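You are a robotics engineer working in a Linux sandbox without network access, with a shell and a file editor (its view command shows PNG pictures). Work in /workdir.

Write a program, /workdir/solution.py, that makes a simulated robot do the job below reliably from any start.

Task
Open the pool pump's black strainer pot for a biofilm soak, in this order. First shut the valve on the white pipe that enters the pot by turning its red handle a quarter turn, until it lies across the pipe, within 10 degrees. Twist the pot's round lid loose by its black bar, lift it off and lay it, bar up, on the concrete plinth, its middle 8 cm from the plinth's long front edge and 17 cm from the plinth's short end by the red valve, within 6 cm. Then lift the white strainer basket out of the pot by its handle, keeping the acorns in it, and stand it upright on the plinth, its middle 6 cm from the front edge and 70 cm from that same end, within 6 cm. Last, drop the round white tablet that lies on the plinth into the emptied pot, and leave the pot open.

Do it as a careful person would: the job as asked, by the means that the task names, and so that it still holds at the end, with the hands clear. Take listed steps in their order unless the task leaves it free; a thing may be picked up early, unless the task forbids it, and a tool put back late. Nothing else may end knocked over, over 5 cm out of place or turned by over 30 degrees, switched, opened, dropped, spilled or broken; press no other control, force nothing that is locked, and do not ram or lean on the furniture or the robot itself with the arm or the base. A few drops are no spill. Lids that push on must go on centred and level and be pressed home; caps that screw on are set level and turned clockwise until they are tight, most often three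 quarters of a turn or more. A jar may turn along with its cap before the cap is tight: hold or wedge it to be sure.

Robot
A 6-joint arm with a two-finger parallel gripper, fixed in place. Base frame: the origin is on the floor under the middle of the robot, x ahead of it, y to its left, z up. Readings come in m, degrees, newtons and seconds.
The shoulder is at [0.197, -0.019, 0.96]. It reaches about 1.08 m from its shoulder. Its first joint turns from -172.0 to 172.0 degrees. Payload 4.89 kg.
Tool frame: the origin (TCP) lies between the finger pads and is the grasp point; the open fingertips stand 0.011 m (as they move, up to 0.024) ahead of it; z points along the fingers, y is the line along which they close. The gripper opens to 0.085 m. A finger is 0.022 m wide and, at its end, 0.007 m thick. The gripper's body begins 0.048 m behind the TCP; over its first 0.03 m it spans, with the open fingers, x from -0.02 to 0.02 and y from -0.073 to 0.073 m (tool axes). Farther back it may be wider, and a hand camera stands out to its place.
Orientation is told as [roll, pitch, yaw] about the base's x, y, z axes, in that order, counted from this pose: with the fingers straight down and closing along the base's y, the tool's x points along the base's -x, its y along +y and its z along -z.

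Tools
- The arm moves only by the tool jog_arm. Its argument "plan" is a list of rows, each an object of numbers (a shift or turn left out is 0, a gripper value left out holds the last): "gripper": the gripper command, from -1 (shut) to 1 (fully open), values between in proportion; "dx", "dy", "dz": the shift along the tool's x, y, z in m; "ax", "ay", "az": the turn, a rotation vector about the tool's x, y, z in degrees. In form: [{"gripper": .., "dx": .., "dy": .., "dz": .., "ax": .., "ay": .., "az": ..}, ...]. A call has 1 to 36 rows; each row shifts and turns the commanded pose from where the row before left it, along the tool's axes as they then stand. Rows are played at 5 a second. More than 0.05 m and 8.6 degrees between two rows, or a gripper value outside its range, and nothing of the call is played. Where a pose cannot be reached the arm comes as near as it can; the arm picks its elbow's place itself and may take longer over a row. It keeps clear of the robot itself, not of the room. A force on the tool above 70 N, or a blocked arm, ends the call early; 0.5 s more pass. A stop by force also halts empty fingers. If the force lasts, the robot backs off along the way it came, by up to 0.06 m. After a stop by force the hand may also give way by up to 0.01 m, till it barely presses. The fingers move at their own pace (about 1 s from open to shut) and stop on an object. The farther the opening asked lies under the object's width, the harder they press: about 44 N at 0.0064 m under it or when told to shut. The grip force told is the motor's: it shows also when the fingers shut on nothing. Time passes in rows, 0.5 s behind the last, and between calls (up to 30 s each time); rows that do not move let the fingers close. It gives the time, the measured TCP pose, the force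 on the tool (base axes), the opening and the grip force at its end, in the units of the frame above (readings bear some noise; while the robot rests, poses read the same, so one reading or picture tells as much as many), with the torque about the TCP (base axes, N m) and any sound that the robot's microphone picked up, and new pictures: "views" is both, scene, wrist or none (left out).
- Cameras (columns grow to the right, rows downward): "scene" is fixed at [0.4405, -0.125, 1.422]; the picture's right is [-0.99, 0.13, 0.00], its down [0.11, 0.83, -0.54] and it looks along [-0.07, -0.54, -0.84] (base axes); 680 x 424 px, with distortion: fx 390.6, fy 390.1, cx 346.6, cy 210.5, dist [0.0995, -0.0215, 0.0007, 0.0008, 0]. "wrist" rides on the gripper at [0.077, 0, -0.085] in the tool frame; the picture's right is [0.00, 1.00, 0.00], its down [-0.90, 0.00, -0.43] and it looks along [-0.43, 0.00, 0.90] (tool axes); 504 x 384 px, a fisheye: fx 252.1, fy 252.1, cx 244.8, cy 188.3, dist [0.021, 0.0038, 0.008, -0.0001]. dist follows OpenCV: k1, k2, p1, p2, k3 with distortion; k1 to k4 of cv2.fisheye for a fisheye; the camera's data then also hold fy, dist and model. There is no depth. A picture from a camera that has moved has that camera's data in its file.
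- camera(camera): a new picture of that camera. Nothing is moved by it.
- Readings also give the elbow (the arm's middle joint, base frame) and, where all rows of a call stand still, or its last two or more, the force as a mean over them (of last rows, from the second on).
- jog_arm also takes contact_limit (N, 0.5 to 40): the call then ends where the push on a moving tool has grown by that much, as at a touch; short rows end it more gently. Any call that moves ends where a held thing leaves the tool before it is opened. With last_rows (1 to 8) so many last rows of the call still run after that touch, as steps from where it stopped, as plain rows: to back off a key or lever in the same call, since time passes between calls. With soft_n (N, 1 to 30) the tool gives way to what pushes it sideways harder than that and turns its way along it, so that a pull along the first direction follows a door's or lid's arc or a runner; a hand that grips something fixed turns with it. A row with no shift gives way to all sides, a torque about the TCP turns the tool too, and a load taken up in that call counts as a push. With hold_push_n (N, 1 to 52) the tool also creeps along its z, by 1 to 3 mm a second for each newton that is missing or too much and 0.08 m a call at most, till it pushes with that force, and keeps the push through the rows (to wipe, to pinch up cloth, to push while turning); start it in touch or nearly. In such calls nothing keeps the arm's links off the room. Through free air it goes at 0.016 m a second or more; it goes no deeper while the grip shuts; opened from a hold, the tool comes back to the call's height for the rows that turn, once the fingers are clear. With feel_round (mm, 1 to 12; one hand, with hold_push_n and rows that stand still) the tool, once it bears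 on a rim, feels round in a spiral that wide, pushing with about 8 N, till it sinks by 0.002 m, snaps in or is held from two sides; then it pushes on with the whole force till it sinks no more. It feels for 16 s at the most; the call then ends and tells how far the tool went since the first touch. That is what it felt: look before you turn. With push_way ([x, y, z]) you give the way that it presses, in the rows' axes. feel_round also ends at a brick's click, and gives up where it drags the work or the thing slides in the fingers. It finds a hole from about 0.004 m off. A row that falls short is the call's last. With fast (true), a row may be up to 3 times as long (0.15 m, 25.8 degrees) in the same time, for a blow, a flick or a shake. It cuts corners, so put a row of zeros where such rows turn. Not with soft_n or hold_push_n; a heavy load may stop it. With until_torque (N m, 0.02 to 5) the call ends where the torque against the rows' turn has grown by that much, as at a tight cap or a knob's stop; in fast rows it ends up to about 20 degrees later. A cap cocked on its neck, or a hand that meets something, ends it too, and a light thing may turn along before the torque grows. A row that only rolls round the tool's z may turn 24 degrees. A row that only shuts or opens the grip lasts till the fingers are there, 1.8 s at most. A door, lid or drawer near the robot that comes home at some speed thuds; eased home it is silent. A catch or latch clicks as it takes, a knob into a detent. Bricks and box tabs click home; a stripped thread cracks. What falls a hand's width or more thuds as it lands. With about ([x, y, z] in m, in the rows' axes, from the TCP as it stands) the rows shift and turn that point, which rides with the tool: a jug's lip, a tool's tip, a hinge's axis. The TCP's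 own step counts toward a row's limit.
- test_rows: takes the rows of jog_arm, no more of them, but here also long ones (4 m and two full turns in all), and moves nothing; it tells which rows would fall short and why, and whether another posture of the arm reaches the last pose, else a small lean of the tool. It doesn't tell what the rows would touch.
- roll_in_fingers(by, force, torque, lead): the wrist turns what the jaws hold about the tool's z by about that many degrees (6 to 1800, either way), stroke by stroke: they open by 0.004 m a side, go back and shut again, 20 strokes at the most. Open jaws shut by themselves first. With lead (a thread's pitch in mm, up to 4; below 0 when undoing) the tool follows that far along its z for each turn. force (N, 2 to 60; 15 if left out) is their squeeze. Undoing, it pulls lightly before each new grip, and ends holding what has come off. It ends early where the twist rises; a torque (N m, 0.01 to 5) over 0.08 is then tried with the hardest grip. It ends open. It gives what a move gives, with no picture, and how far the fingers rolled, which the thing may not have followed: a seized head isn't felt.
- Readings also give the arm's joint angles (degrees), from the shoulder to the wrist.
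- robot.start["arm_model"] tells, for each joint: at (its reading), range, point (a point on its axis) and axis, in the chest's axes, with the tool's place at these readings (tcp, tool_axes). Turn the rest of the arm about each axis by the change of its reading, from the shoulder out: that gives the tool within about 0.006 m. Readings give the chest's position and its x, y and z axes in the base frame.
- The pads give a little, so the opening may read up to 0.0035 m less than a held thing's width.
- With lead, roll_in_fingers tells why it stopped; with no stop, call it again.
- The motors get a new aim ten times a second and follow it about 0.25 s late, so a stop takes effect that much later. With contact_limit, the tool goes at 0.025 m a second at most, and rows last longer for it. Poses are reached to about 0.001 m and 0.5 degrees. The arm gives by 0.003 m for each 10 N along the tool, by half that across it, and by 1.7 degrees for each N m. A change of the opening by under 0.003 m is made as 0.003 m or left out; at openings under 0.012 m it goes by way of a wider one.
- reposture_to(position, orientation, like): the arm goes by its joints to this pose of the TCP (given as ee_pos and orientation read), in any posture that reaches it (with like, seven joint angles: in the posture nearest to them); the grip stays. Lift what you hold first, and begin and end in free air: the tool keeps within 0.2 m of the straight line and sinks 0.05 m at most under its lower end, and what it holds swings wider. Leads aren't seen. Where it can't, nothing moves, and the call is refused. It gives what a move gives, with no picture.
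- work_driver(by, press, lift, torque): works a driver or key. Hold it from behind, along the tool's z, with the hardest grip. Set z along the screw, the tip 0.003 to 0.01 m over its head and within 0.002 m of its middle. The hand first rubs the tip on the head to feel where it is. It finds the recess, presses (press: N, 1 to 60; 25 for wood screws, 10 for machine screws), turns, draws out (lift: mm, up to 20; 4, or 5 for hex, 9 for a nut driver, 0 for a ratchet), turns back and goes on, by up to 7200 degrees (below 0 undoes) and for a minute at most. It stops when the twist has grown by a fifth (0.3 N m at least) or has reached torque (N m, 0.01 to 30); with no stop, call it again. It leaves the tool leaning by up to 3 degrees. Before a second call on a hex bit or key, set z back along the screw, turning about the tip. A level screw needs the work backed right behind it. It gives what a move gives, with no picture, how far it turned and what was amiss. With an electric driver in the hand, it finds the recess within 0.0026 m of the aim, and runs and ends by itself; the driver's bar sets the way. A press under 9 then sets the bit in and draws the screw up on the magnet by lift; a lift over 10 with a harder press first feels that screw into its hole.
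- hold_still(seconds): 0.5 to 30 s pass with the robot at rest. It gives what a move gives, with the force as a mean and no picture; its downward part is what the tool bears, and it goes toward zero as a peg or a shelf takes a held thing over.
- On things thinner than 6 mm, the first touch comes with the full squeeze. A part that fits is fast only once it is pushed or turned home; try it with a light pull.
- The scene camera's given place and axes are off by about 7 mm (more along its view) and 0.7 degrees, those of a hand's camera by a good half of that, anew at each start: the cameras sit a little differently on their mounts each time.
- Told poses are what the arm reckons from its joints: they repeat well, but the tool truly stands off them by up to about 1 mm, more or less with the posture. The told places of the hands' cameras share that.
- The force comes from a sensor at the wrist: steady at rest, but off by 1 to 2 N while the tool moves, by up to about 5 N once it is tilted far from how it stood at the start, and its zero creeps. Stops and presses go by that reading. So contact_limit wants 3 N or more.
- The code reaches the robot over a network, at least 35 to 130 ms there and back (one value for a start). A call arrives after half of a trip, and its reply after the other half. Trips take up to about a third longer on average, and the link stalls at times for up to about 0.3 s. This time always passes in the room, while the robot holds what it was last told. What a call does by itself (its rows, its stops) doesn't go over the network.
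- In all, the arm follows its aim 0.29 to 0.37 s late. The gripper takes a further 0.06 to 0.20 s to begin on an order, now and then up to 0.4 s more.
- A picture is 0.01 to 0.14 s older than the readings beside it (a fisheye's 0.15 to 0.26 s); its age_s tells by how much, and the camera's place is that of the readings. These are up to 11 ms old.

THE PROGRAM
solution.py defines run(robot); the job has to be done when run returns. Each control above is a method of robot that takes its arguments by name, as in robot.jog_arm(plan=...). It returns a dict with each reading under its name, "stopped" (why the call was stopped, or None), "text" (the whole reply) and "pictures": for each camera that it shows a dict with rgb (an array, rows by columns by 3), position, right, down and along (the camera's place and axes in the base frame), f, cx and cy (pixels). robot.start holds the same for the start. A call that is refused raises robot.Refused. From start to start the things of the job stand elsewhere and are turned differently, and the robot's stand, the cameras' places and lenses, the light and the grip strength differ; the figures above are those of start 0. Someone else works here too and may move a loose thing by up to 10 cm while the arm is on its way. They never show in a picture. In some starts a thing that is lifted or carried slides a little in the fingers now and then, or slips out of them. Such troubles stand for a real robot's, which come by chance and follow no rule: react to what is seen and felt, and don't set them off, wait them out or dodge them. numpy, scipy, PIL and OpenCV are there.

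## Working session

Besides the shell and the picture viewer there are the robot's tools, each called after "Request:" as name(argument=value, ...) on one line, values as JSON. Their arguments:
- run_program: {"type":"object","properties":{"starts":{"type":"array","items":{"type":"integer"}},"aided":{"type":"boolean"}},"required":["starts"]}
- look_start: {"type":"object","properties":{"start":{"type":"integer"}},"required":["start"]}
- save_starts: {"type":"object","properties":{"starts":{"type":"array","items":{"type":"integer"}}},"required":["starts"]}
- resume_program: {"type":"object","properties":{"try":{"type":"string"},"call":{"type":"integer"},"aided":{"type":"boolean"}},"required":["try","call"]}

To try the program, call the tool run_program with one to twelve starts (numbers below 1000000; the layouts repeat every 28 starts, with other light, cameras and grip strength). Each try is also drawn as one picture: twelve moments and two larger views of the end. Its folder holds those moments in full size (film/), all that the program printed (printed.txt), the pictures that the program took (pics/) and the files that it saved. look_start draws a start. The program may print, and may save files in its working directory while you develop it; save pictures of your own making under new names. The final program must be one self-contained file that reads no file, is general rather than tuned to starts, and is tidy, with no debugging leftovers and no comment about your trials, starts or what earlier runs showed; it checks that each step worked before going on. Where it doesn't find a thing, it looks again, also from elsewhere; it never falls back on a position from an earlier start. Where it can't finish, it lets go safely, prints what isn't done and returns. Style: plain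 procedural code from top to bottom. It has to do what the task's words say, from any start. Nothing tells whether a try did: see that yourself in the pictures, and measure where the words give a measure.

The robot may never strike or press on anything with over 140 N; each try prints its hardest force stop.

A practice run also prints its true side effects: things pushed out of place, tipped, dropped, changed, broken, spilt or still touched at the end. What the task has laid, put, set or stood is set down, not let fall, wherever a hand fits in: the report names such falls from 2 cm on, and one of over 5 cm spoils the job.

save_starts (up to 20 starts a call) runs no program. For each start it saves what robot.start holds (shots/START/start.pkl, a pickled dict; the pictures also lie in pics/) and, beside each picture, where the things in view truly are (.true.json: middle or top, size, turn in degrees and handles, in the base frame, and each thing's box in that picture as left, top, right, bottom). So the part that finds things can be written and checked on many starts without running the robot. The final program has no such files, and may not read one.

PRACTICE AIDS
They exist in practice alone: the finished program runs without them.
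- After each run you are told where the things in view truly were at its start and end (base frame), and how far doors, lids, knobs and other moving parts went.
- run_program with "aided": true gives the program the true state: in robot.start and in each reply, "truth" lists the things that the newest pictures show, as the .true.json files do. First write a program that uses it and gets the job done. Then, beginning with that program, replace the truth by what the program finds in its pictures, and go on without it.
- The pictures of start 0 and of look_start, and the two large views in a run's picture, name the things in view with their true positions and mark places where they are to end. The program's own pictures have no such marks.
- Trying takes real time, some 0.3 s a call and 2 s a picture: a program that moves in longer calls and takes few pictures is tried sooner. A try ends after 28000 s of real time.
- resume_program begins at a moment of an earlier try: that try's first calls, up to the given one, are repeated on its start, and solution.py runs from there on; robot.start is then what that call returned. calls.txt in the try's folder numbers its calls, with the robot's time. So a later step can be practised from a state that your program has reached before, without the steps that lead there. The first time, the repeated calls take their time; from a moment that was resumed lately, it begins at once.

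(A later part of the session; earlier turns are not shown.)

View /workdir/v/a.png

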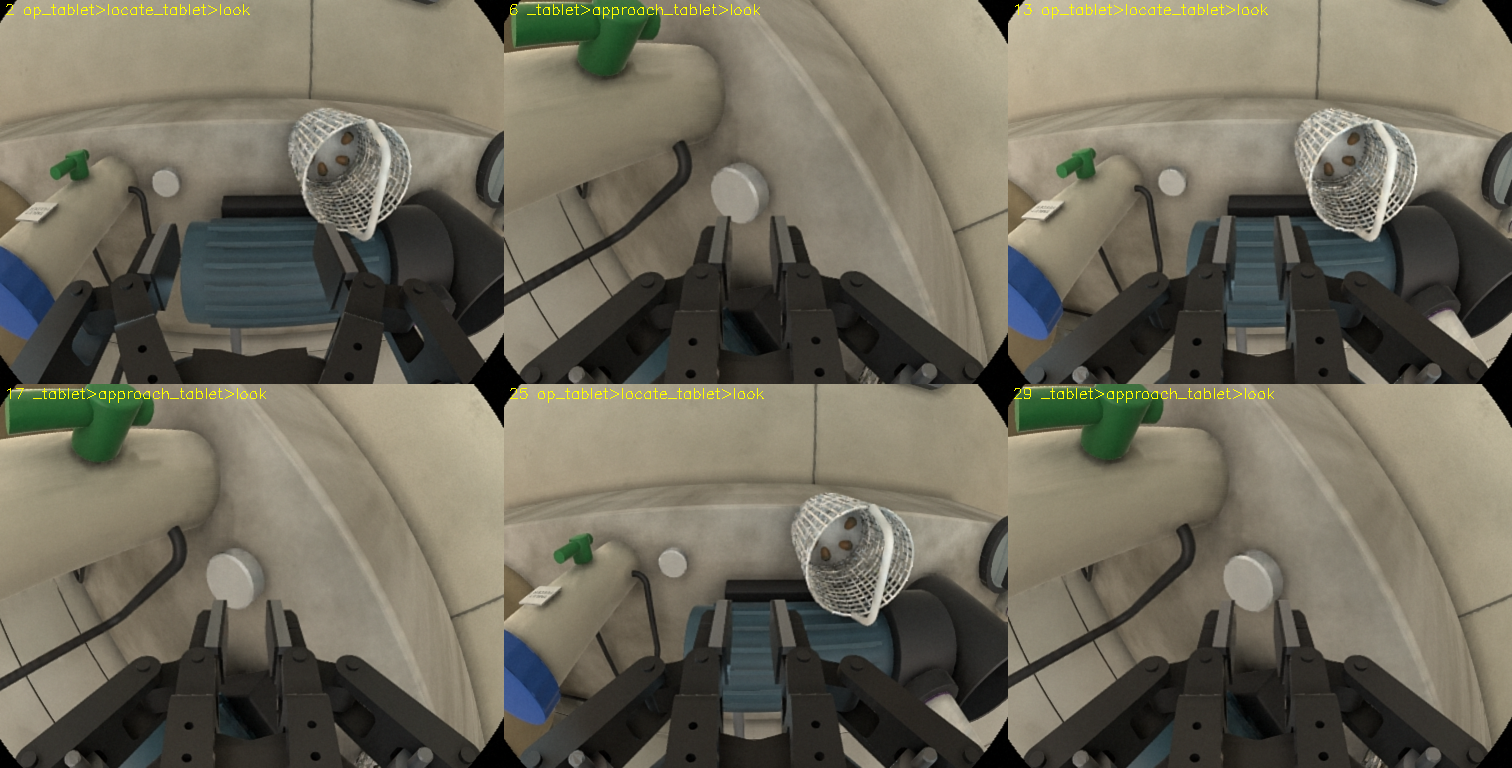

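```bash
cd /workdir; ls; wc -l main.py dbg.py; cat main.py
```

```text
b1.py
b2.py
b3.py
b4.py
base.py
cam.py
dbg.py
e1.py
e2.py
e3.py
e4.py
kin.py
main.py
main_008.py
mkres.py
mont.py
pics
pv.py
runs
shots
solution.py
start0
summ.py
t1.py
t2.py
t3.py
t4.py
t5.py
t6.py
v
vis.py
  792 main.py
   37 dbg.py
  829 total
"""Opens the pool pump's strainer pot for a soak: valve, lid, basket, tablet.

Places are counted in the pump's frame, which is measured anew on each run. Its origin lies on the
plinth under the pot's middle, u runs along the pipe to the valve, v to the plinth's front, z up.
Lengths are in metres, angles in degrees.
"""
import itertools

import cv2
import numpy as np
from scipy.spatial.transform import Rotation

UP = np.array([0.0, 0.0, 1.0])

# Sizes of the pump's parts.
VALVE_U, HANDLE_Z, HANDLE_LENGTH, HANDLE_TAIL, HANDLE_WIDTH = 0.211, 0.231, 0.125, 0.04, 0.018
LID_RING_Z, LID_RING_HEIGHT, BAR_OVER_RING, BAR_WIDTH = 0.255, 0.031, 0.024, 0.016
POT_FLOOR_Z, POT_RIM_Z = 0.03, 0.245
BASKET_RIM_HEIGHT, BAIL_OVER_RIM, BAIL_WIDTH = 0.15, 0.042, 0.009
TABLET_HEIGHT, TABLET_WIDTH = 0.02, 0.05

# Round outlines as (radius, +1 if brighter outside or -1 if brighter inside).
LID_OUTLINE = [(0.0785, -1)]
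BASKET_OUTLINE = [(0.0675, -1), (0.062, 1)]
TABLET_OUTLINE = [(0.0245, -1)]

# The task's places, as distances from the plinth's (short end, front edge).
LID_GOAL, BASKET_GOAL = (0.17, 0.08), (0.70, 0.06)

FULL_OPENING, SHUT_TIP = 0.085, 0.024
GIVE = np.array([0.00015, 0.00015, 0.0003])  # how far the arm yields to a newton, tool axes
ATTEMPTS = 4
dev = []  # DEV

state = {}  # the last readings, the pump's frame, the camera's mounting error, where lid and basket last were


# ---------------------------------------------------------------- geometry

def heading(degrees):
    angle = np.radians(degrees)
    return np.stack([np.cos(angle), np.sin(angle), 0 * angle], -1)


def bearing(vector):
    return np.degrees(np.arctan2(vector[1], vector[0]))


def wrap(angle, low, period=360):
    return (angle - low) % period + low


def pump_axes():
    return np.column_stack([heading(state['yaw']), heading(state['yaw'] + 90), UP])


def at(u, v, z):
    return state['origin'] + pump_axes() @ [u, v, z]


def local(point):
    return (point - state['origin']) @ pump_axes()


def hand(side, tilt=0.0):
    """Tool axes with the fingers down, the camera at the angle `side` from u, leaning that way by `tilt`."""
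    return Rotation.from_euler('ZY', [state['yaw'] + side, tilt], degrees=True).as_matrix() @ np.diag([1, -1, -1])


def goal_of(distances):
    return np.array([state['end'] - distances[0], state['front'] - distances[1]])


# ---------------------------------------------------------------- motion

def tool_pose():
    turn = Rotation.from_euler('xyz', state['reading']['orientation'], degrees=True).as_matrix()
    return np.array(state['reading']['ee_pos']), turn @ np.diag([-1, 1, -1])


def hand_side():
    return wrap(bearing(tool_pose()[1][:, 0]) - state['yaw'], -135)


def holds(width):
    return abs(state['reading']['finger_gap'] - width) < max(0.004, 0.15 * width)


def jog(robot, rows, **options):
    """Plays the rows; tells whether they all ran."""
    for first in range(0, len(rows), 36):
        state['reading'] = robot.jog_arm(plan=rows[first:first + 36], **options)
        if state['reading']['stopped']:
            return False
    return True


def row_of(shift, turn=(0, 0, 0)):
    return dict(zip(('dx', 'dy', 'dz', 'ax', 'ay', 'az'), map(float, [*shift, *turn])))


def glide(robot, goal, axes=None, speed=0.2, **options):
    """Goes straight toward a pose; tells whether it arrived."""
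    start, start_axes = tool_pose()
    turn = Rotation.from_matrix(start_axes.T @ (start_axes if axes is None else axes)).as_rotvec(degrees=True)
    count = 1 + int(max(np.linalg.norm(goal - start) * 5 / speed, np.linalg.norm(turn) / min(7, 50 * speed + 1)))
    rows = [row_of((goal - start) / count @ start_axes @ Rotation.from_rotvec(turn * k / count, degrees=True).as_matrix(),
                   turn / count) for k in range(count)]
    return jog(robot, rows, **options) and np.linalg.norm(tool_pose()[0] - goal) < 0.008


def move(robot, goal, axes=None, speed=0.2):
    if not glide(robot, goal, axes, speed) and not glide(robot, goal, axes, 0.025, contact_limit=10):
        raise RuntimeError('the arm is blocked or cannot reach')


def feel(robot, goal, speed=0.025, limit=6):
    """Goes slowly toward a place; tells whether it touched something on the way."""
    glide(robot, goal, speed=speed, contact_limit=limit)
    return bool(state['reading']['stopped'])


def set_opening(robot, width):
    jog(robot, [{'gripper': 2 * width / FULL_OPENING - 1}])


def relief(free_way=np.zeros(3)):
    """A row that yields to the force on the hand, except along the way in which it works."""
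    force = np.array(state['reading']['force'])
    force -= free_way * (force @ free_way)
    return row_of(np.clip(0.7 * GIVE * (force @ tool_pose()[1]), -0.004, 0.004))


def carry(robot, stops, width, speed=0.1):
    """Takes the held thing through (place, axes) stops; tells whether it is still in the hand."""
    for goal, axes in stops:
        arrived = glide(robot, goal, axes, speed)
        if not holds(width):
            return False
        if not arrived:
            move(robot, goal, axes, 0.05)
    return holds(width)


def rise(robot, z):
    here = tool_pose()[0]
    if local(here)[2] < z:
        move(robot, here + (z - local(here)[2]) * UP, speed=0.12)


def travel(robot, goal, side):
    """Takes the empty hand to a place above the pump's parts, swinging the camera round by the front."""
    if abs(side - hand_side()) > 150:
        move(robot, tool_pose()[0], hand((side + hand_side()) / 2))
    move(robot, goal, hand(side))


# ---------------------------------------------------------------- pictures

def camera_axes(picture):
    return np.column_stack([picture['right'], picture['down'], picture['along']])


def look(robot):
    jog(robot, [{}], views='wrist')
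    picture = dict(state['reading']['pictures']['wrist'])
    picture['position'] = picture['position'] + camera_axes(picture) @ state['mount_error']
    return picture


def sample(picture, points):
    """The colours that the wrist camera sees at an array of points."""
    x, y, z = np.moveaxis((points - picture['position']) @ camera_axes(picture), -1, 0)
    off_axis = np.hypot(x, y) + 1e-9
    angle = np.arctan2(off_axis, z)
    scale = angle * np.polyval([*picture['dist'][::-1], 1], angle ** 2) / off_axis
    columns, rows = picture['cx'] + picture['f'] * x * scale, picture['cy'] + picture['fy'] * y * scale
    maps = [values.reshape(-1, z.shape[-1]).astype(np.float32) for values in (columns, rows)]
    colours = cv2.remap(picture['rgb'].astype(np.float32), *maps, cv2.INTER_LINEAR, borderMode=cv2.BORDER_REPLICATE)
    return colours.reshape(points.shape)


def whiteness(picture, points):
    return np.log(sample(picture, points).min(-1) + 20)


def level_grid(middle, reach, pitch):
    steps = np.arange(-round(reach / pitch), round(reach / pitch) + 1) * pitch
    return middle + np.stack([*np.meshgrid(steps, steps), np.zeros((len(steps), len(steps)))], -1)


def red_patch(colours):
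    red, green, blue = np.moveaxis(colours.astype(float), -1, 0)
    mask = red > 1.7 * np.maximum(green, blue) + 8
    count, labels, stats, _ = cv2.connectedComponentsWithStats(mask.astype(np.uint8))
    return labels == 1 + np.argmax(stats[1:, cv2.CC_STAT_AREA]) if count > 1 else mask


def red_ray(picture):
    """The line of sight to the red handle as (camera place, direction), or None."""
    rows, columns = np.nonzero(red_patch(picture['rgb']))
    if len(rows) < 25:
        return None
    lens = np.array([[picture['f'], 0, picture['cx']], [0, picture['fy'], picture['cy']], [0, 0, 1]])
    model = cv2.fisheye if picture['model'] == 'fisheye' else cv2
    pixel = np.array([[[columns.mean(), rows.mean()]]])
    ray = camera_axes(picture) @ [*model.undistortPoints(pixel, lens, np.array(picture['dist'], float)).ravel(), 1]
    return np.array(picture['position']), ray / np.linalg.norm(ray)


def crossing(rays):
    """The point where lines of sight meet, or None if they do not fix one."""
    across = [np.eye(3) - np.outer(way, way) for _, way in rays]
    if len(rays) < 2 or np.linalg.eigvalsh(sum(across))[0] < 0.04:
        return None
    point = np.linalg.solve(sum(across), sum(a @ eye for a, (eye, _) in zip(across, rays)))
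    return point if max(np.linalg.norm(a @ (point - eye)) for a, (eye, _) in zip(across, rays)) < 0.05 else None


def find_handle(picture, near):
    """The red handle's hub and the bearing of its long arm, or None."""
    grid = level_grid(near, 0.2, 0.001)
    points = grid[red_patch(sample(picture, grid))]
    if len(points) < 800:
        return None
    middle = points.mean(0)
    way = np.linalg.eigh(np.cov(points.T))[1][:, -1]
    if sum(np.percentile((points - middle) @ way, [1, 99])) < 0:
        way = -way
    along = (points - middle) @ way
    low, high = np.percentile(along, [1, 99])
    if not 0.8 < (high - low) / HANDLE_LENGTH < 1.25:
        return None
    tail, tip = [points[abs((along - low) / (high - low) - share) < 0.08].mean(0) for share in (0.08, 0.85)]
    way = heading(bearing(tip - tail))
    centre = tail + way * ((middle - tail) @ way + (low + high) / 2)
    return centre - way * (HANDLE_LENGTH / 2 - HANDLE_TAIL), bearing(way)


def match_outline(picture, near, reach, outline):
    """How well (0 to 1) and where a level round outline fits best, within reach of a point."""
    pitch = 0.002
    size = max(radius for radius, _ in outline) + 2 * pitch
    grid = level_grid(near, reach + size, pitch)
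    slope = np.stack(np.gradient(cv2.GaussianBlur(whiteness(picture, grid), (0, 0), 1.0))[::-1])
    slope /= np.hypot(*slope) + 0.015
    offsets = level_grid(0, size, pitch)
    distance = np.linalg.norm(offsets, axis=-1) + 1e-9
    weight = sum(sign * np.exp(-((distance - radius) / pitch) ** 2) for radius, sign in outline)
    score = sum(cv2.filter2D(slope[k], -1, weight * offsets[..., k] / distance) for k in (0, 1)) / abs(weight).sum()
    score[np.linalg.norm(grid - near, axis=-1) > reach] = 0
    best = np.unravel_index(score.argmax(), score.shape)
    return score[best], grid[best]


def fit_circle(picture, middle, radius, sign):
    """The middle and radius of the round edge that lies near the given one."""
    ways = heading(np.arange(0, 360, 4.0))
    for span in (0.006, 0.003):
        radii = radius + np.arange(-span, span, 0.00025)
        profiles = sample(picture, middle + radii[:, None] * ways[:, None]).min(-1)
        slope = sign * np.gradient(cv2.GaussianBlur(profiles, (0, 0), 3, sigmaY=0.5), axis=1)
        points = ways[:, :2] * radii[slope.argmax(1), None]
        keep = slope.max(1) >= min(0.4 * np.median(slope.max(1)), np.median(slope.max(1)))
        for _ in range(4):
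            terms = np.c_[2 * points, np.ones(len(points))]
            x, y, rest = np.linalg.lstsq(terms[keep], (points[keep] ** 2).sum(1), rcond=None)[0]
            radius = np.sqrt(rest + x * x + y * y)
            miss = abs(np.linalg.norm(points - [x, y], axis=1) - radius)
            keep = miss <= 2.5 * np.median(miss) + 0.0002
        middle = middle + [x, y, 0]
    return middle, radius


def find_round(picture, near, reach, outline, least, rises=(0,)):
    """The middle of a round outline, its height taken from its apparent size; or None."""
    score, middle = max((match_outline(picture, near + dz * UP, reach, outline) for dz in rises), key=lambda m: m[0])
    print('   round', outline[0][0], round(score, 2))  # DEV
    if score < least:
        return None
    middle, radius = fit_circle(picture, middle, *outline[0])
    return picture['position'] + (middle - picture['position']) * outline[0][0] / radius


def find_bar(picture, middle, length, width, sign):
    """The middle and bearing of a bright (sign 1) or dark (-1) level bar near a point, or None."""
    turns, offsets = np.arange(0, 180, 1.0), np.arange(-0.03, 0.0301, 0.001)
    points = (middle + offsets[:, None, None] * heading(turns + 90)[:, None, None]
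              + np.linspace(-length / 2, length / 2, 25)[:, None] * heading(turns)[:, None, None])
    inner = 2 * round(width / 0.002) - 1
    kernel = np.r_[[-1 / 6] * 3, 0, np.ones(inner) / inner, 0, [-1 / 6] * 3]
    score = cv2.filter2D(sign * whiteness(picture, points).mean(-1), -1, kernel[None])
    score[:, abs(offsets) > 0.012] = 0
    turn, offset = np.unravel_index(score.argmax(), score.shape)
    print('   bar', round(score.max(), 2), turns[turn], round(offsets[offset], 3))  # DEV
    if score.max() < 0.12:
        return None
    return middle + offsets[offset] * heading(turns[turn] + 90), turns[turn]


def find_edge(picture, start, end, outward):
    """How far outward from a line on the plinth its edge lies, or None."""
    offsets = np.arange(0, 0.2, 0.002)
    points = np.linspace(start, end, 60)[:, None] + offsets[:, None] * outward
    image = cv2.GaussianBlur(np.log(sample(picture, points) + 20), (0, 0), 1.2)
    step = np.linalg.norm(np.median(image[:, 4:] - image[:, :-4], axis=0), axis=-1)
    print('   edge', round(step.max(), 3), round(np.median(step), 3))  # DEV
    return offsets[step.argmax() + 2] if step.max() > 4 * np.median(step) else None


def find_lid(picture, near, reach, rises=(0,)):
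    """The middle of the lid's ring and the bearing of its bar, or None."""
    ring = find_round(picture, near, reach, LID_OUTLINE, 0.5, rises)
    bar = ring is not None and find_bar(picture, ring + (BAR_OVER_RING - 0.004) * UP, 0.11, BAR_WIDTH, -1)
    return (ring, bar[1]) if bar else None


def find_basket(picture, near, reach, rises=(0,)):
    """The middle of the top of the basket's bail and its bearing, or None."""
    rim = find_round(picture, near, reach, BASKET_OUTLINE, 0.25, rises)
    return None if rim is None else find_bar(picture, rim + BAIL_OVER_RIM * UP, 0.07, BAIL_WIDTH, 1)


def find_tablet(picture, near, reach):
    """The middle of the top of the tablet, lying at the height of `near`; or None."""
    score, middle = match_outline(picture, near, reach, TABLET_OUTLINE)
    print('   tablet', round(score, 2), local(middle).round(3))  # DEV
    return fit_circle(picture, middle, *TABLET_OUTLINE[0])[0] if score > 0.6 else None


# ---------------------------------------------------------------- survey

def spot_valve(robot):
    """Finds the red handle roughly, swinging the hand round the base until two views agree on it."""
    start, axes = tool_pose()
    rays = [red_ray(picture) for picture in robot.start['pictures'].values()]
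    for swing in (25, 50, 75, 0, -25, -50, None):
        point = crossing([ray for ray in rays if ray])
        if point is not None:
            return point
        if swing is None:
            raise RuntimeError('the red valve handle is not to be seen')
        while abs(wrap(bearing(start) + swing - bearing(tool_pose()[0]), -180)) > 2:
< truncated lines 379-516 >
...timeError('the lid is not to be seen')


def twist_lid(robot):
    """Turns the gripped lid anticlockwise as far as the camera has room; tells whether it then comes up."""
    for _ in range(18):
        left = 125 - hand_side()
        if left < 2 or not jog(robot, [relief()] + [{'az': -float(min(left, 15) / 3)}] * 3):
            break
    jog(robot, [relief()])
    return holds(BAR_WIDTH) and not feel(robot, tool_pose()[0] + 0.015 * UP, 0.015, 12)


def lay_lid(robot):
    goal = goal_of(LID_GOAL)
    spot = goal + [-0.012, 0.016]  # leaves room by the pipe's elbow
    lane = max(spot[1], 0.16)  # passes the valve's body
    for attempt in range(2 * ATTEMPTS + 1):
        ring, bar = locate_lid(robot)
        u, v, z = local(ring)
        state['lid'] = (u, v)
        print('   lid', local(ring).round(4), bar)  # DEV
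        on_pot = z > LID_RING_Z / 2
        if not on_pot and np.hypot(u - goal[0], v - goal[1]) < 0.045:
            return
        if attempt == 2 * ATTEMPTS:
            raise RuntimeError('the lid does not come to its place')
        set_opening(robot, 0.045)
        grasp = ring + (BAR_OVER_RING + 0.002) * UP
        travel(robot, at(u, v, 0.34), wrap(bar - state['yaw'], -80 if on_pot else 0, 180))
        move(robot, grasp + 0.04 * UP, speed=0.1)
        feel(robot, grasp)
        set_opening(robot, 0)
        if holds(BAR_WIDTH) and (not on_pot or twist_lid(robot)):
            laid = LID_RING_HEIGHT + BAR_OVER_RING - 0.002
            high = 0.345 if on_pot else laid + 0.04
            stops = [(at(u, v, high), None), (at(spot[0], lane, high), hand(90)),
                     (at(spot[0], lane, laid + 0.05), None), (at(*spot, laid + 0.035), None)]
            if carry(robot, stops, BAR_WIDTH):
                set_down(robot, *spot, laid, BAR_WIDTH)
            state['lid'] = local(tool_pose()[0])[:2]
        set_opening(robot, 0.045)
        rise(robot, 0.34)


def locate_basket(robot):
    """Looks for the basket in the pot and on the plinth, beginning where it last was."""
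    for u, v in (state['basket'], (0, 0), (-0.05, 0.15), goal_of(BASKET_GOAL)):
        in_pot = np.hypot(u, v) < 0.06
        over_pump(robot, u, v, 0.33, 0 if in_pot else 90)
        z = BASKET_RIM_HEIGHT + (POT_FLOOR_Z if in_pot else 0)
        basket = find_basket(look(robot), at(u, v, z), 0.03 if in_pot else 0.12, (-0.008, 0, 0.008))
        if basket:
            return basket
    raise RuntimeError('the basket is not to be seen')


def over_pump(robot, u, v, z, side):
    """Travels above the pump's parts, in front of the upright pipe behind the pot."""
    from_u, from_v, from_z = local(tool_pose()[0])
    if min(u, from_u) < -0.06 and min(v, from_v) < 0.1:
        travel(robot, at(0, 0.16, max(z, from_z)), 90)
    travel(robot, at(u, v, z), side)


def stand_basket(robot):
    goal = goal_of(BASKET_GOAL)
    spot = np.array([goal[0] + 0.028, max(goal[1], 0.158)])  # leaves room by the motor and the tablet
    lane = spot[1] + 0.008
    for attempt in range(ATTEMPTS + 1):
        bail, turn = locate_basket(robot)
        u, v, z = local(bail)
        state['basket'] = (u, v)
        print('   basket', local(bail).round(4), turn)  # DEV
        in_pot = np.hypot(u, v) < 0.06
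        if not in_pot and np.hypot(u - goal[0], v - goal[1]) < 0.045:
            return
        if attempt == ATTEMPTS:
            raise RuntimeError('the basket does not come to its place')
        stood = BASKET_RIM_HEIGHT + BAIL_OVER_RIM - 0.011
        z = stood + (POT_FLOOR_Z if in_pot else 0)
        set_opening(robot, 0.036)
        travel(robot, at(u, v, z + 0.05), wrap(turn - state['yaw'], -60 if in_pot else 0, 180))
        feel(robot, at(u, v, z), limit=4)
        set_opening(robot, 0)
        if holds(BAIL_WIDTH):
            high = stood + (POT_RIM_Z + 0.045 if in_pot else 0.05)
            stops = [(at(u, v, high), None), (at(u, lane, high), hand(90)),
                     (at(spot[0], lane, stood + 0.07), None), (at(*spot, stood + 0.04), None)]
            if in_pot:
                stops.insert(2, (at(-0.16, lane + 0.01, high - 0.03), None))
            if carry(robot, stops, BAIL_WIDTH, 0.08):
                set_down(robot, *spot, stood, BAIL_WIDTH)
            state['basket'] = local(tool_pose()[0])[:2]
        set_opening(robot, 0.036)
        rise(robot, 0.3)


# ---------------------------------------------------------------- tablet

def tip_depth(opening):
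    """How far the fingertips stand ahead of the grasp point; they draw back as they open."""
    return SHUT_TIP - 0.013 * (opening / FULL_OPENING) ** 2.5


def hand_balls(opening):
    """The hand as balls (x, y, z, radius) in tool axes: the fingers first, then knuckles, camera and body."""
    half, tip = opening / 2, tip_depth(opening)
    finger = [(0.0065, half + 0.0035, tip - 0.004, 0.005), (0.006, half + 0.004, tip - 0.018, 0.006),
              (0.006, half + 0.006, tip - 0.032, 0.008), (0.01, half + 0.008, tip - 0.047, 0.011),
              (0.004, half + 0.02, tip - 0.053, 0.012), (0.004, 0.054, -0.065, 0.016), (0.004, 0.054, -0.085, 0.016)]
    camera = [(0.08, side * 0.008, -0.098, 0.025) for side in (1, -1)]
    body = [(0, 0, -0.1, 0.04), (0, 0, -0.14, 0.043), (0, 0, -0.18, 0.043), (0, 0, -0.24, 0.065)]
    return np.array([(a * x, b * y, z, r) for x, y, z, r in finger for a in (1, -1) for b in (1, -1)] + camera + body)


def room_around(points):
    """The distances from points (pump frame) to the pump's parts, the tablet feeder and the basket."""
    u, v, z = np.moveaxis(points, -1, 0)

    def outside(*gaps):
        return np.linalg.norm(np.maximum(gaps, 0), axis=0) + np.minimum(np.max(gaps, axis=0), 0)

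    lying = [(-0.328, 0.138, 0.083), (-0.14, 0.05, 0.097)]  # motor and impeller case: middle, half length, radius
    standing = [(0, 0, 0.085, 0.25), (-0.62, 0.1, 0.055, 0.31), (-0.62, 0.172, 0.03, 0.16),  # u, v, radius, height
                (*state['basket'], 0.073, 0.2)]
    return np.min([outside(abs(u - middle) - half, np.hypot(v, z - 0.12) - radius) for middle, half, radius in lying]
                  + [outside(np.hypot(u - a, v - b) - radius, z - height) for a, b, radius, height in standing]
                  + [outside(abs(u + 0.262) - 0.162, abs(v) - 0.07, z - 0.04)], axis=0)


def spare_reach(robot, position, axes):
    """How much farther the arm could stretch with the tool at this pose, its shoulder's end stop included."""
    model = robot.start['arm_model']
    joints, lift_axis = np.array(model['point']), np.array(model['axis'][1])
    tcp, tool_z = np.array(model['tcp']), np.array(model['tool_axes'][2])
    hand_length = (tcp - joints[5]) @ tool_z
    links = np.diff([joints[1], joints[3], joints[4], tcp - hand_length * tool_z], axis=0)
    upper_arm, forearm, wrist_link = np.linalg.norm(np.cross(links, lift_axis), axis=1)
    offset = (joints[5] - joints[0]) @ lift_axis

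    wrist = position - hand_length * axes[:, 2] - robot.start['chest position'] - joints[0]
    outward = bearing(wrist) - np.degrees(np.arcsin(offset / np.hypot(*wrist[:2])))
    link = np.cross(axes[:, 2], heading(outward + 90))
    wrist -= wrist_link * link / np.linalg.norm(link)
    out, up = wrist @ heading(outward), wrist[2]
    droop = min(np.arctan2(out, up), np.radians(model['range'][1][1]))
    return forearm - np.hypot(out - upper_arm * np.sin(droop), up - upper_arm * np.cos(droop))


def plan_path(robot, spots, opening, spins=(0,)):
    """Plans to take the fingers' lowest edge through some spots, with the hand in one attitude.

    Of open fingers rolled one above the other, the upper one counts.
    Gives (margin, places, axes) for the attitude with the most room around the hand and reach to spare.
    """
    balls = hand_balls(opening)
    edge = np.array([-0.011, opening / 2 if opening else -0.007])
    plans = []
    for side, tilt, spin in itertools.product(range(20, 181, 10), range(0, 51, 5), spins):
        axes = hand(side, tilt) @ Rotation.from_euler('z', spin, degrees=True).as_matrix()
        places = spots - axes @ [*edge * np.sign(axes[2, :2].round(3)), tip_depth(opening)]
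        points = local(np.linspace(places[:-1], places[1:], 5).reshape(-1, 1, 3) + balls[:, :3] @ axes.T)
        over_plinth = np.hypot(np.maximum(points[..., 1] - state['front'], 0), points[..., 2]) - balls[:, 3]
        room = min((room_around(points) - balls[:, 3]).min(), over_plinth[:, 12:].min())
        reach = min(spare_reach(robot, place, axes) for place in places)
        score = min(room, reach, 0.02) + 0.1 * (min(room, 0.04) + min(reach, 0.04)) - 0.00005 * (tilt + abs(spin))
        plans.append((score, min(room, reach), places, axes))
        dev.append((side, tilt, spin, round(float(room), 4), round(float(reach), 4)))  # DEV
    print('   plan', opening, dev[-len(plans):][np.argmax([p[0] for p in plans])])  # DEV
    return max(plans, key=lambda plan: plan[0])[1:]


def way_down(spot):
    """Three spots from above the basket's height down to a spot; a thing lost on this way falls on the plinth."""
    return [at(local(spot)[0], state['front'] - 0.05, z) for z in (0.28, 0.08)] + [spot]


def locate_tablet(robot):
    """Looks along the plinth's front for the tablet."""
    for u, v in ((-0.38, 0.19), (-0.3, 0.22), (-0.05, 0.17), (0.15, 0.15)):
        over_pump(robot, u, v, 0.31, 90)
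        top = find_tablet(look(robot), at(u, 0.12, TABLET_HEIGHT), 0.25)
        if top is not None:
            return top
    raise RuntimeError('the tablet is not to be seen')


def approach_tablet(robot, top, places, axes, opening):
    """Comes down to the second of the planned places; tells whether the tablet still lies where it was seen."""
    set_opening(robot, opening)
    move(robot, places[0], axes)
    move(robot, places[1], speed=0.12)
    seen = find_tablet(look(robot), top, 0.04)
    if seen is not None: print('   shift', (seen - top).round(4))  # DEV
    return seen is not None and np.linalg.norm(seen - top) < 0.006


def slide_tablet(robot, top):
    """Slides the tablet toward open space, pressing a fingertip on its top.

    Pressing near its front, and with the upper of two open fingers, reaches a little farther.
    """
    way = at(state['basket'][0] - 0.175, state['front'] - 0.045, TABLET_HEIGHT) - top
    way *= min(1, 0.04 / np.linalg.norm(way))
    for off_centre, opening in ((0, 0), (0.007, 0), (0.013, 0), (0.013, 0.02), (0.017, 0.02), (0.021, 0.02)):
        spot = top + off_centre * heading(bearing(-top))
        spins = (-90, 90) if opening else (-60, -30, 0, 30, 60)
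        margin, places, axes = plan_path(robot, way_down(spot) + [spot + way], opening, spins)
        if margin > 0.001:
            break
    if margin < -0.003:
        raise RuntimeError('the hand cannot get at the tablet')
    if approach_tablet(robot, top, places, axes, opening):
        move(robot, places[2] + 0.012 * UP, speed=0.05)
        if feel(robot, places[2] - 0.008 * UP, 0.01, 4):
            jog(robot, [row_of(-0.0015 * UP @ axes), {}] + [row_of(way / 10 @ axes)] * 10)
        move(robot, tool_pose()[0] + 0.015 * UP, speed=0.05)
        move(robot, places[1], speed=0.08)
    move(robot, places[0], speed=0.12)


def pick_tablet(robot, top):
    """Takes the tablet and raises it, or first slides it to where it can be taken; tells whether it is held."""
    opening = TABLET_WIDTH + 0.018
    spot = top - (TABLET_HEIGHT - 0.003) * UP + 0.003 * heading(bearing(-top))
    margin, places, axes = plan_path(robot, way_down(spot), opening)
    if margin < 0.004:
        slide_tablet(robot, top)
        return False
    if approach_tablet(robot, top, places, axes, opening):
        move(robot, places[1] + 0.6 * (places[2] - places[1]), speed=0.08)
        if not feel(robot, places[2], limit=5) or tool_pose()[0][2] < places[2][2] + 0.004:
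            set_opening(robot, 0)
        if not holds(TABLET_WIDTH):
            set_opening(robot, opening)
        move(robot, places[1], speed=0.06)
    move(robot, places[0], speed=0.1)
    return holds(TABLET_WIDTH)


def tablet_in_pot(robot):
    for side in (0, 90):
        over_pump(robot, *(-0.055 * heading(side)[:2]), 0.33, side)
        points = level_grid(at(0, 0, POT_FLOOR_Z + TABLET_HEIGHT), 0.085, 0.002)
        inside = np.linalg.norm(points - points.mean((0, 1)), axis=-1) < 0.085
        shade = cv2.GaussianBlur(whiteness(look(robot), points), (0, 0), 1.0)[inside]
        area = (shade > np.percentile(shade, 70) + 0.25).sum() * 0.002 ** 2
        print('   in pot', area, np.median(shade), shade.max())  # DEV
        if area > 0.0004:
            return True
    return False


def drop_tablet(robot):
    for _ in range(3 * ATTEMPTS):
        top = locate_tablet(robot)
        print('   tablet at', local(top).round(4))  # DEV
        if not pick_tablet(robot, top):
            continue
        stops = [(at(-0.3, 0.15, 0.3), hand(90)), (at(0, 0.15, 0.3), None), (at(0, 0, 0.3), None)]
        if carry(robot, stops, TABLET_WIDTH):
            feel(robot, at(0, 0, POT_RIM_Z - 0.035))
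        set_opening(robot, 0.064)
        rise(robot, 0.31)
        if tablet_in_pot(robot):
            return
    raise RuntimeError('the tablet does not come into the pot')


# ---------------------------------------------------------------- the job

def survey(robot):
    find_pump(robot)
    print('   rough', state['origin'].round(4), state['yaw'])  # DEV
    calibrate(robot)
    measure_plinth(robot)
    print('   fine', state['origin'].round(4), round(state['yaw'], 2), state['mount_error'].round(4), state['front'], state['end'])  # DEV


def check_all(robot):
    """Looks at basket, lid and valve once more, sets right what has moved, and takes the hand clear."""
    stand_basket(robot)
    lay_lid(robot)
    shut_valve(robot)
    rise(robot, 0.45)


def let_go(robot):
    """Lowers what the hand may hold until something bears it, opens the fingers and draws back."""
    reading = state['reading']
    if reading['grasp_force'] > 10 and reading['finger_gap'] > 0.003:
        feel(robot, tool_pose()[0] - local(tool_pose()[0])[2] * UP)
    set_opening(robot, min(reading['finger_gap'] + 0.02, FULL_OPENING))
    position, axes = tool_pose()
    feel(robot, position - 0.06 * axes[:, 2] + 0.06 * UP, limit=10)


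def run(robot):
    state.clear()
    state.update(reading=robot.start, yaw=0.0, mount_error=np.zeros(3), lid=(0, 0), basket=(0, 0))
    steps = [('finding the pump', survey), ('shutting the valve', shut_valve), ('laying the lid aside', lay_lid),
             ('standing the basket aside', stand_basket), ('dropping the tablet in', drop_tablet),
             ('the last check', check_all)]
    for number, (name, step) in enumerate(steps):
        try:
            step(robot)
        except (RuntimeError, robot.Refused) as trouble:
            print(f'Stopped, as {trouble}. Not done:', ', '.join(name for name, _ in steps[number:]))
            let_go(robot)
            return
        print('Done:', name)
```

```bash
cd /workdir; sed -n 372,520p main.py; cat dbg.py; cat mkres.py; cat pv.py; cat summ.py; ls runs
```

```text
        travel(robot, at(0, 0, 0.36), side)
        picture = look(robot)
        lid = find_lid(picture, at(0, 0, LID_RING_Z), 0.05, np.arange(-0.021, 0.022, 0.007))
        if lid:
            views.append((lid[0], camera_axes(picture)))
        if len(views) == 2:
            break
    else:
        raise RuntimeError('the lid is not to be seen')
    terms = np.vstack([np.c_[np.eye(3)[:, :2], -axes] for _, axes in views])
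    seen = np.concatenate([ring for ring, _ in views])
    heights = np.tile(UP, 2)
    ring = np.linalg.lstsq(terms, seen - heights * seen[2], rcond=None)[0]
    state['origin'] = np.array([*ring[:2], seen[2] - LID_RING_Z])

    set_opening(robot, 0)
    bar_top = LID_RING_Z + BAR_OVER_RING + SHUT_TIP
    move(robot, at(0, 0, bar_top + 0.025), speed=0.08)
    if not feel(robot, at(0, 0, bar_top - 0.018), 0.01, 4):
        raise RuntimeError("the lid's bar is not where it was seen")
    ring_z = tool_pose()[0][2] - SHUT_TIP - BAR_OVER_RING
    fit = np.linalg.lstsq(terms, seen - heights * ring_z, rcond=None)[0]
    state.update(origin=np.array([*fit[:2], ring_z - LID_RING_Z]), mount_error=fit[2:])
    rise(robot, 0.36)
    set_opening(robot, FULL_OPENING)


def measure_plinth(robot):
    """Sets the pipe's direction and finds the plinth's front edge and short end."""
    for u, v, z in ((0.22, 0.03, 0.44), (0.28, 0.0, 0.38), (0.16, 0.08, 0.48)):
        travel(robot, at(u, v, z), 90)
        picture = look(robot)
        handle = find_handle(picture, at(VALVE_U, 0, HANDLE_Z))
        if not handle:
            continue
        state['yaw'] = bearing(handle[0] - state['origin'])
        along, forward, _ = pump_axes().T
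        front = find_edge(picture, at(0.1, 0.1, 0), at(0.36, 0.1, 0), forward)
        end = find_edge(picture, at(0.37, 0.06, 0), at(0.37, 0.18, 0), along)
        if front and end:
            state.update(front=0.1 + front, end=0.37 + end)
            return
    raise RuntimeError("the plinth's edges are not to be seen")


# ---------------------------------------------------------------- valve

def read_valve(robot):
    """The valve's hub and its handle's angle from the pipe (0 open, -90 shut)."""
    for side, z in ((135, 0.34), (90, 0.38), (180, 0.4)):
        travel(robot, at(VALVE_U, 0, z) - 0.06 * hand(side)[:, 0], side)
        handle = find_handle(look(robot), at(VALVE_U, 0, HANDLE_Z))
        if handle:
            return handle[0], wrap(handle[1] - state['yaw'], -180)
    raise RuntimeError('the red valve handle is not to be seen')


def turn_handle(robot, hub):
    """Swings the gripped handle clockwise about its hub until it lies across the pipe."""
    for _ in range(10):
        position, axes = tool_pose()
        arm = bearing(position - hub)
        left = wrap(arm - state['yaw'], -180) + 91
        if left < 1 or np.linalg.norm(state['reading']['force']) > 55:
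            return
        rows = [relief(heading(arm + 90))] + [{'az': float(min(left, 15) / 4)}] * 4
        if not jog(robot, rows, about=[*map(float, ((hub - position) @ axes)[:2]), 0.0]):
            return


def shut_valve(robot):
    for attempt in range(ATTEMPTS + 1):
        hub, angle = read_valve(robot)
        print('   valve', local(hub).round(4), round(angle, 1))  # DEV
        if abs(angle + 90) < 6:
            return
        if attempt == ATTEMPTS:
            raise RuntimeError('the valve does not shut')
        grasp = hub + 0.055 * heading(state['yaw'] + angle) + 0.006 * UP
        set_opening(robot, 0.05)
        travel(robot, grasp + 0.045 * UP, angle + 180)
        if not feel(robot, grasp):
            set_opening(robot, 0)
            if holds(HANDLE_WIDTH):
                turn_handle(robot, hub)
            set_opening(robot, 0.05)
        rise(robot, 0.32)


# ---------------------------------------------------------------- lid and basket

def set_down(robot, u, v, grasp_z, width):
    """Lowers the held thing until the plinth bears it, and lets go."""
    touched = feel(robot, at(u, v, grasp_z - 0.012), 0.015)
    print('   down', touched, (local(tool_pose()[0]) - [u, v, grasp_z]).round(4))  # DEV
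    if holds(width) and not touched:
        raise RuntimeError('the plinth is not felt under the held thing')
    set_opening(robot, width + 0.025)


def locate_lid(robot):
    """Looks for the lid on the pot and on the plinth, beginning where it last was."""
    for u, v in (state['lid'], (0, 0), goal_of(LID_GOAL), (0.1, 0.15)):
        on_pot = np.hypot(u, v) < 0.06
        over_pump(robot, u, v, 0.36, 0 if on_pot else 90)
        z = LID_RING_Z if on_pot else LID_RING_HEIGHT
        lid = find_lid(look(robot), at(u, v, z), 0.06 if on_pot else 0.15, (0, 0.01, 0.02))
        if lid:
            return lid
    raise RuntimeError('the lid is not to be seen')


def twist_lid(robot):
    """Turns the gripped lid anticlockwise as far as the camera has room; tells whether it then comes up."""
    for _ in range(18):
        left = 125 - hand_side()
        if left < 2 or not jog(robot, [relief()] + [{'az': -float(min(left, 15) / 3)}] * 3):
            break
    jog(robot, [relief()])
    return holds(BAR_WIDTH) and not feel(robot, tool_pose()[0] + 0.015 * UP, 0.015, 12)


def lay_lid(robot):
    goal = goal_of(LID_GOAL)
    spot = goal + [-0.012, 0.016]  # leaves room by the pipe's elbow
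    lane = max(spot[1], 0.16)  # passes the valve's body
    for attempt in range(2 * ATTEMPTS + 1):
        ring, bar = locate_lid(robot)
        u, v, z = local(ring)
        state['lid'] = (u, v)
        print('   lid', local(ring).round(4), bar)  # DEV
        on_pot = z > LID_RING_Z / 2
        if not on_pot and np.hypot(u - goal[0], v - goal[1]) < 0.045:
            return
        if attempt == 2 * ATTEMPTS:
            raise RuntimeError('the lid does not come to its place')
        set_opening(robot, 0.045)
        grasp = ring + (BAR_OVER_RING + 0.002) * UP
        travel(robot, at(u, v, 0.34), wrap(bar - state['yaw'], -80 if on_pot else 0, 180))
        move(robot, grasp + 0.04 * UP, speed=0.1)
        feel(robot, grasp)
        set_opening(robot, 0)
        if holds(BAR_WIDTH) and (not on_pot or twist_lid(robot)):
            laid = LID_RING_HEIGHT + BAR_OVER_RING - 0.002
            high = 0.345 if on_pot else laid + 0.04
            stops = [(at(u, v, high), None), (at(spot[0], lane, high), hand(90)),
                     (at(spot[0], lane, laid + 0.05), None), (at(*spot, laid + 0.035), None)]
            if carry(robot, stops, BAR_WIDTH):
                set_down(robot, *spot, laid, BAR_WIDTH)


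# ======== development logging only ========
_run = run
import builtins
_log = open('calls_log.txt', 'w')
def print(*a, **k):
    if 'file' in k: return builtins.print(*a, **k)
    builtins.print(*a, file=_log, flush=True)
    t = str(a[0])
    if t.startswith(('Stopped', '   tablet at', '   plan', '   down', '   in pot')) or t.startswith('   !!') and 'thud' not in str(a[-1]) or not t.startswith(('   ', 'Done')): builtins.print(*a)
class _Spy:
    def __init__(s, r):
        s.r = r; s.start = r.start; s.Refused = r.Refused; s.n = 0; s.f = _log; s.pics = []
    def __getattr__(s, name):
        fn = getattr(s.r, name)
        def call(**kw):
            import inspect
            r = fn(**kw); s.n += 1
            who = '>'.join(f.function for f in inspect.stack()[1:7][::-1] if f.function not in ('run', 'jog', '<module>'))[-50:]
            if 'ee_pos' in r:
                p = np.array(r['ee_pos']); p = local(p) if 'origin' in state else p
                snd = [l for l in r['text'].split('\n') if 'sound' in l or 'heard' in l]
                print(s.n, r['time_s'], who, len(kw.get('plan', [])), p.round(4), r['orientation'], 'F', r['force'], 'T', r['ft_torque'], 'gap', r['finger_gap'], r['grasp_force'], 'el', r['joint angles'][3], r['joint angles'][6], snd or '', r['stopped'] or '', file=s.f, flush=True)
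                if r['stopped'] and 'changed by as much' not in r['stopped'] or snd: print('   !!', s.n, who, r['stopped'], snd)
            if r.get('pictures'):
                T = [t for t in r.get('truth') or [] if 'centre' in t and t['name'] not in ('pump plinth',)]
                if 'origin' in state:
                    print('      truth', [(t['name'][-6:], local(np.array(t['centre'])).round(3).tolist(), t.get('yaw', t.get('now')), t.get('tilt')) for t in T if t['name'] not in ('acorn', 'feeder cap', 'feed valve')], file=s.f, flush=True)
                s.pics.append((s.n, who, {k: np.array(v) if k != 'reading' else None for k, v in state.items()}, r['pictures'], T))
            return r
        return call
def run(robot):
    import pickle
    spy = _Spy(robot)
    try: _run(spy)
    finally: pickle.dump(spy.pics, open('pics.pkl', 'wb'))
"""mkres.py RUN CALL body.py : builds a dev solution that resumes with the state of that run."""
import sys, pickle, numpy as np
run, call, body = sys.argv[1], int(sys.argv[2]), open(sys.argv[3]).read()
pics = pickle.load(open(f'{run}/pics.pkl', 'rb'))
st = [p for p in pics if p[0] <= call][-1][2]
st = {k: (v.tolist() if v is not None else None) for k, v in st.items() if k != 'reading'}
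am = pickle.load(open('shots/0/start.pkl', 'rb'))['arm_model']
pre = f'''
def run(robot):
    state.clear(); state.update({{k: np.array(v) if isinstance(v, list) else v for k, v in {st!r}.items()}}, reading=robot.start)
    robot.start.setdefault('arm_model', {am!r})
    body(robot)
'''
open('solution.py', 'w').write(open('main.py').read() + body + pre + open('dbg.py').read())
"""pv.py RUN first last [cols] : montage of the program's pictures"""
import pickle, sys, numpy as np, cv2
P=pickle.load(open(f'{sys.argv[1]}/pics.pkl','rb')); a,b=int(sys.argv[2]),int(sys.argv[3]); cols=int(sys.argv[4]) if len(sys.argv)>4 else 3
out=[]
for p in P:
    if a<=p[0]<=b:
        for k,q in p[3].items():
            im=cv2.resize(q['rgb'][...,::-1].copy(),(504,384)); cv2.putText(im,f'{p[0]} {p[1][-28:]}',(4,14),0,0.5,(0,255,255),1); out.append(im)
out+= [np.zeros_like(out[0])]*(-len(out)%cols)
cv2.imwrite('v/a.png',np.vstack([np.hstack(out[i:i+cols]) for i in range(0,len(out),cols)]))
import pickle,json,glob,sys,numpy as np
for s in sorted(int(x.split('/')[1]) for x in glob.glob('shots/*')):
    d=pickle.load(open(f'shots/{s}/start.pkl','rb'))
    T={}
    for c in ('scene','wrist'):
        for t in json.load(open(f'shots/{s}/pics/000_{c}.true.json'))['things']:
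            T[t['name']+('_top' if 'top' in t else '')]=t
    pl=T['pump plinth']; y=np.radians(pl['yaw']); 
    print(s,'ee',d['ee_pos'],d['orientation'],'J',d['joint angles'],'chest',d['chest position'],'cam',d['pictures']['scene']['position'],d['pictures']['scene']['along'])
    for k,t in T.items():
        print('    ',k,{a:b for a,b in t.items() if a not in('name','box','tilt','moves','axis')})
003_start0
004_start0
005_start0
006_start0
007_start0
007_start10
008_start0
008_start10
009_start0
010_start1
010_start11
010_start12
010_start18
010_start2
010_start3
010_start4
010_start5
010_start6
010_start7
010_start8
010_start9
011_start11
012_start0
013_start0
014_start0
015_start0
015_start11
015_start13
015_start14
015_start15
015_start16
015_start17
015_start19
015_start2
015_start3
015_start38
015_start40
016_start17
017_start13
```

```bash
cd /workdir; sed -i 's/if feel(robot, places\[2\] - 0.008 \* UP, 0.01, 4):/if feel(robot, places[2] - 0.012 * UP, 0.01, 4):/' main.py; grep -n "places\[2\] - 0.012" main.py; sed -n 335,372p main.py; cat main.py dbg.py > solution.py; python -c "import solution"
```

```text
696:        if feel(robot, places[2] - 0.012 * UP, 0.01, 4):
    start, axes = tool_pose()
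    rays = [red_ray(picture) for picture in robot.start['pictures'].values()]
    for swing in (25, 50, 75, 0, -25, -50, None):
        point = crossing([ray for ray in rays if ray])
        if point is not None:
            return point
        if swing is None:
            raise RuntimeError('the red valve handle is not to be seen')
        while abs(wrap(bearing(start) + swing - bearing(tool_pose()[0]), -180)) > 2:
            now = bearing(tool_pose()[0])
            way = now + np.clip(wrap(bearing(start) + swing - now, -180), -25, 25)
            move(robot, 0.5 * heading(way) + start[2] * UP, hand(way + 180 - state['yaw']))
        rays = [red_ray(robot.camera(camera='scene')['pictures']['scene']),
                *[ray for ray in rays[1:] if ray][-2:], red_ray(look(robot))]


def find_pump(robot):
    """Sets the pump's frame roughly from the valve and the lid."""
    valve = spot_valve(robot)
    inward = bearing(-valve)
    for back, height in ((0.08, 0.27), (0.02, 0.3), (0.14, 0.33)):
        move(robot, valve + back * heading(inward) + height * UP, hand(inward - state['yaw']))
        picture = look(robot)
        handle = find_handle(picture, valve)
        lid = handle and find_lid(picture, handle[0] + (LID_RING_Z - HANDLE_Z) * UP, VALVE_U + 0.06,
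                                  np.arange(-0.05, 0.051, 0.01))
        handle = lid and find_handle(picture, valve + (lid[0][2] - LID_RING_Z + HANDLE_Z - valve[2]) * UP)
        if handle and abs(np.linalg.norm(handle[0] - lid[0]) - VALVE_U) < 0.03:
            state.update(origin=lid[0] - LID_RING_Z * UP, yaw=bearing(handle[0] - lid[0]))
            return
    raise RuntimeError('the strainer pot is not to be seen')


def calibrate(robot):
    """Fixes the pot's place and the camera's mounting error from two sides of the lid and a touch on its bar."""
    views = []
    for side in (90, 0, 45, -45):
        travel(robot, at(0, 0, 0.36), side)
```

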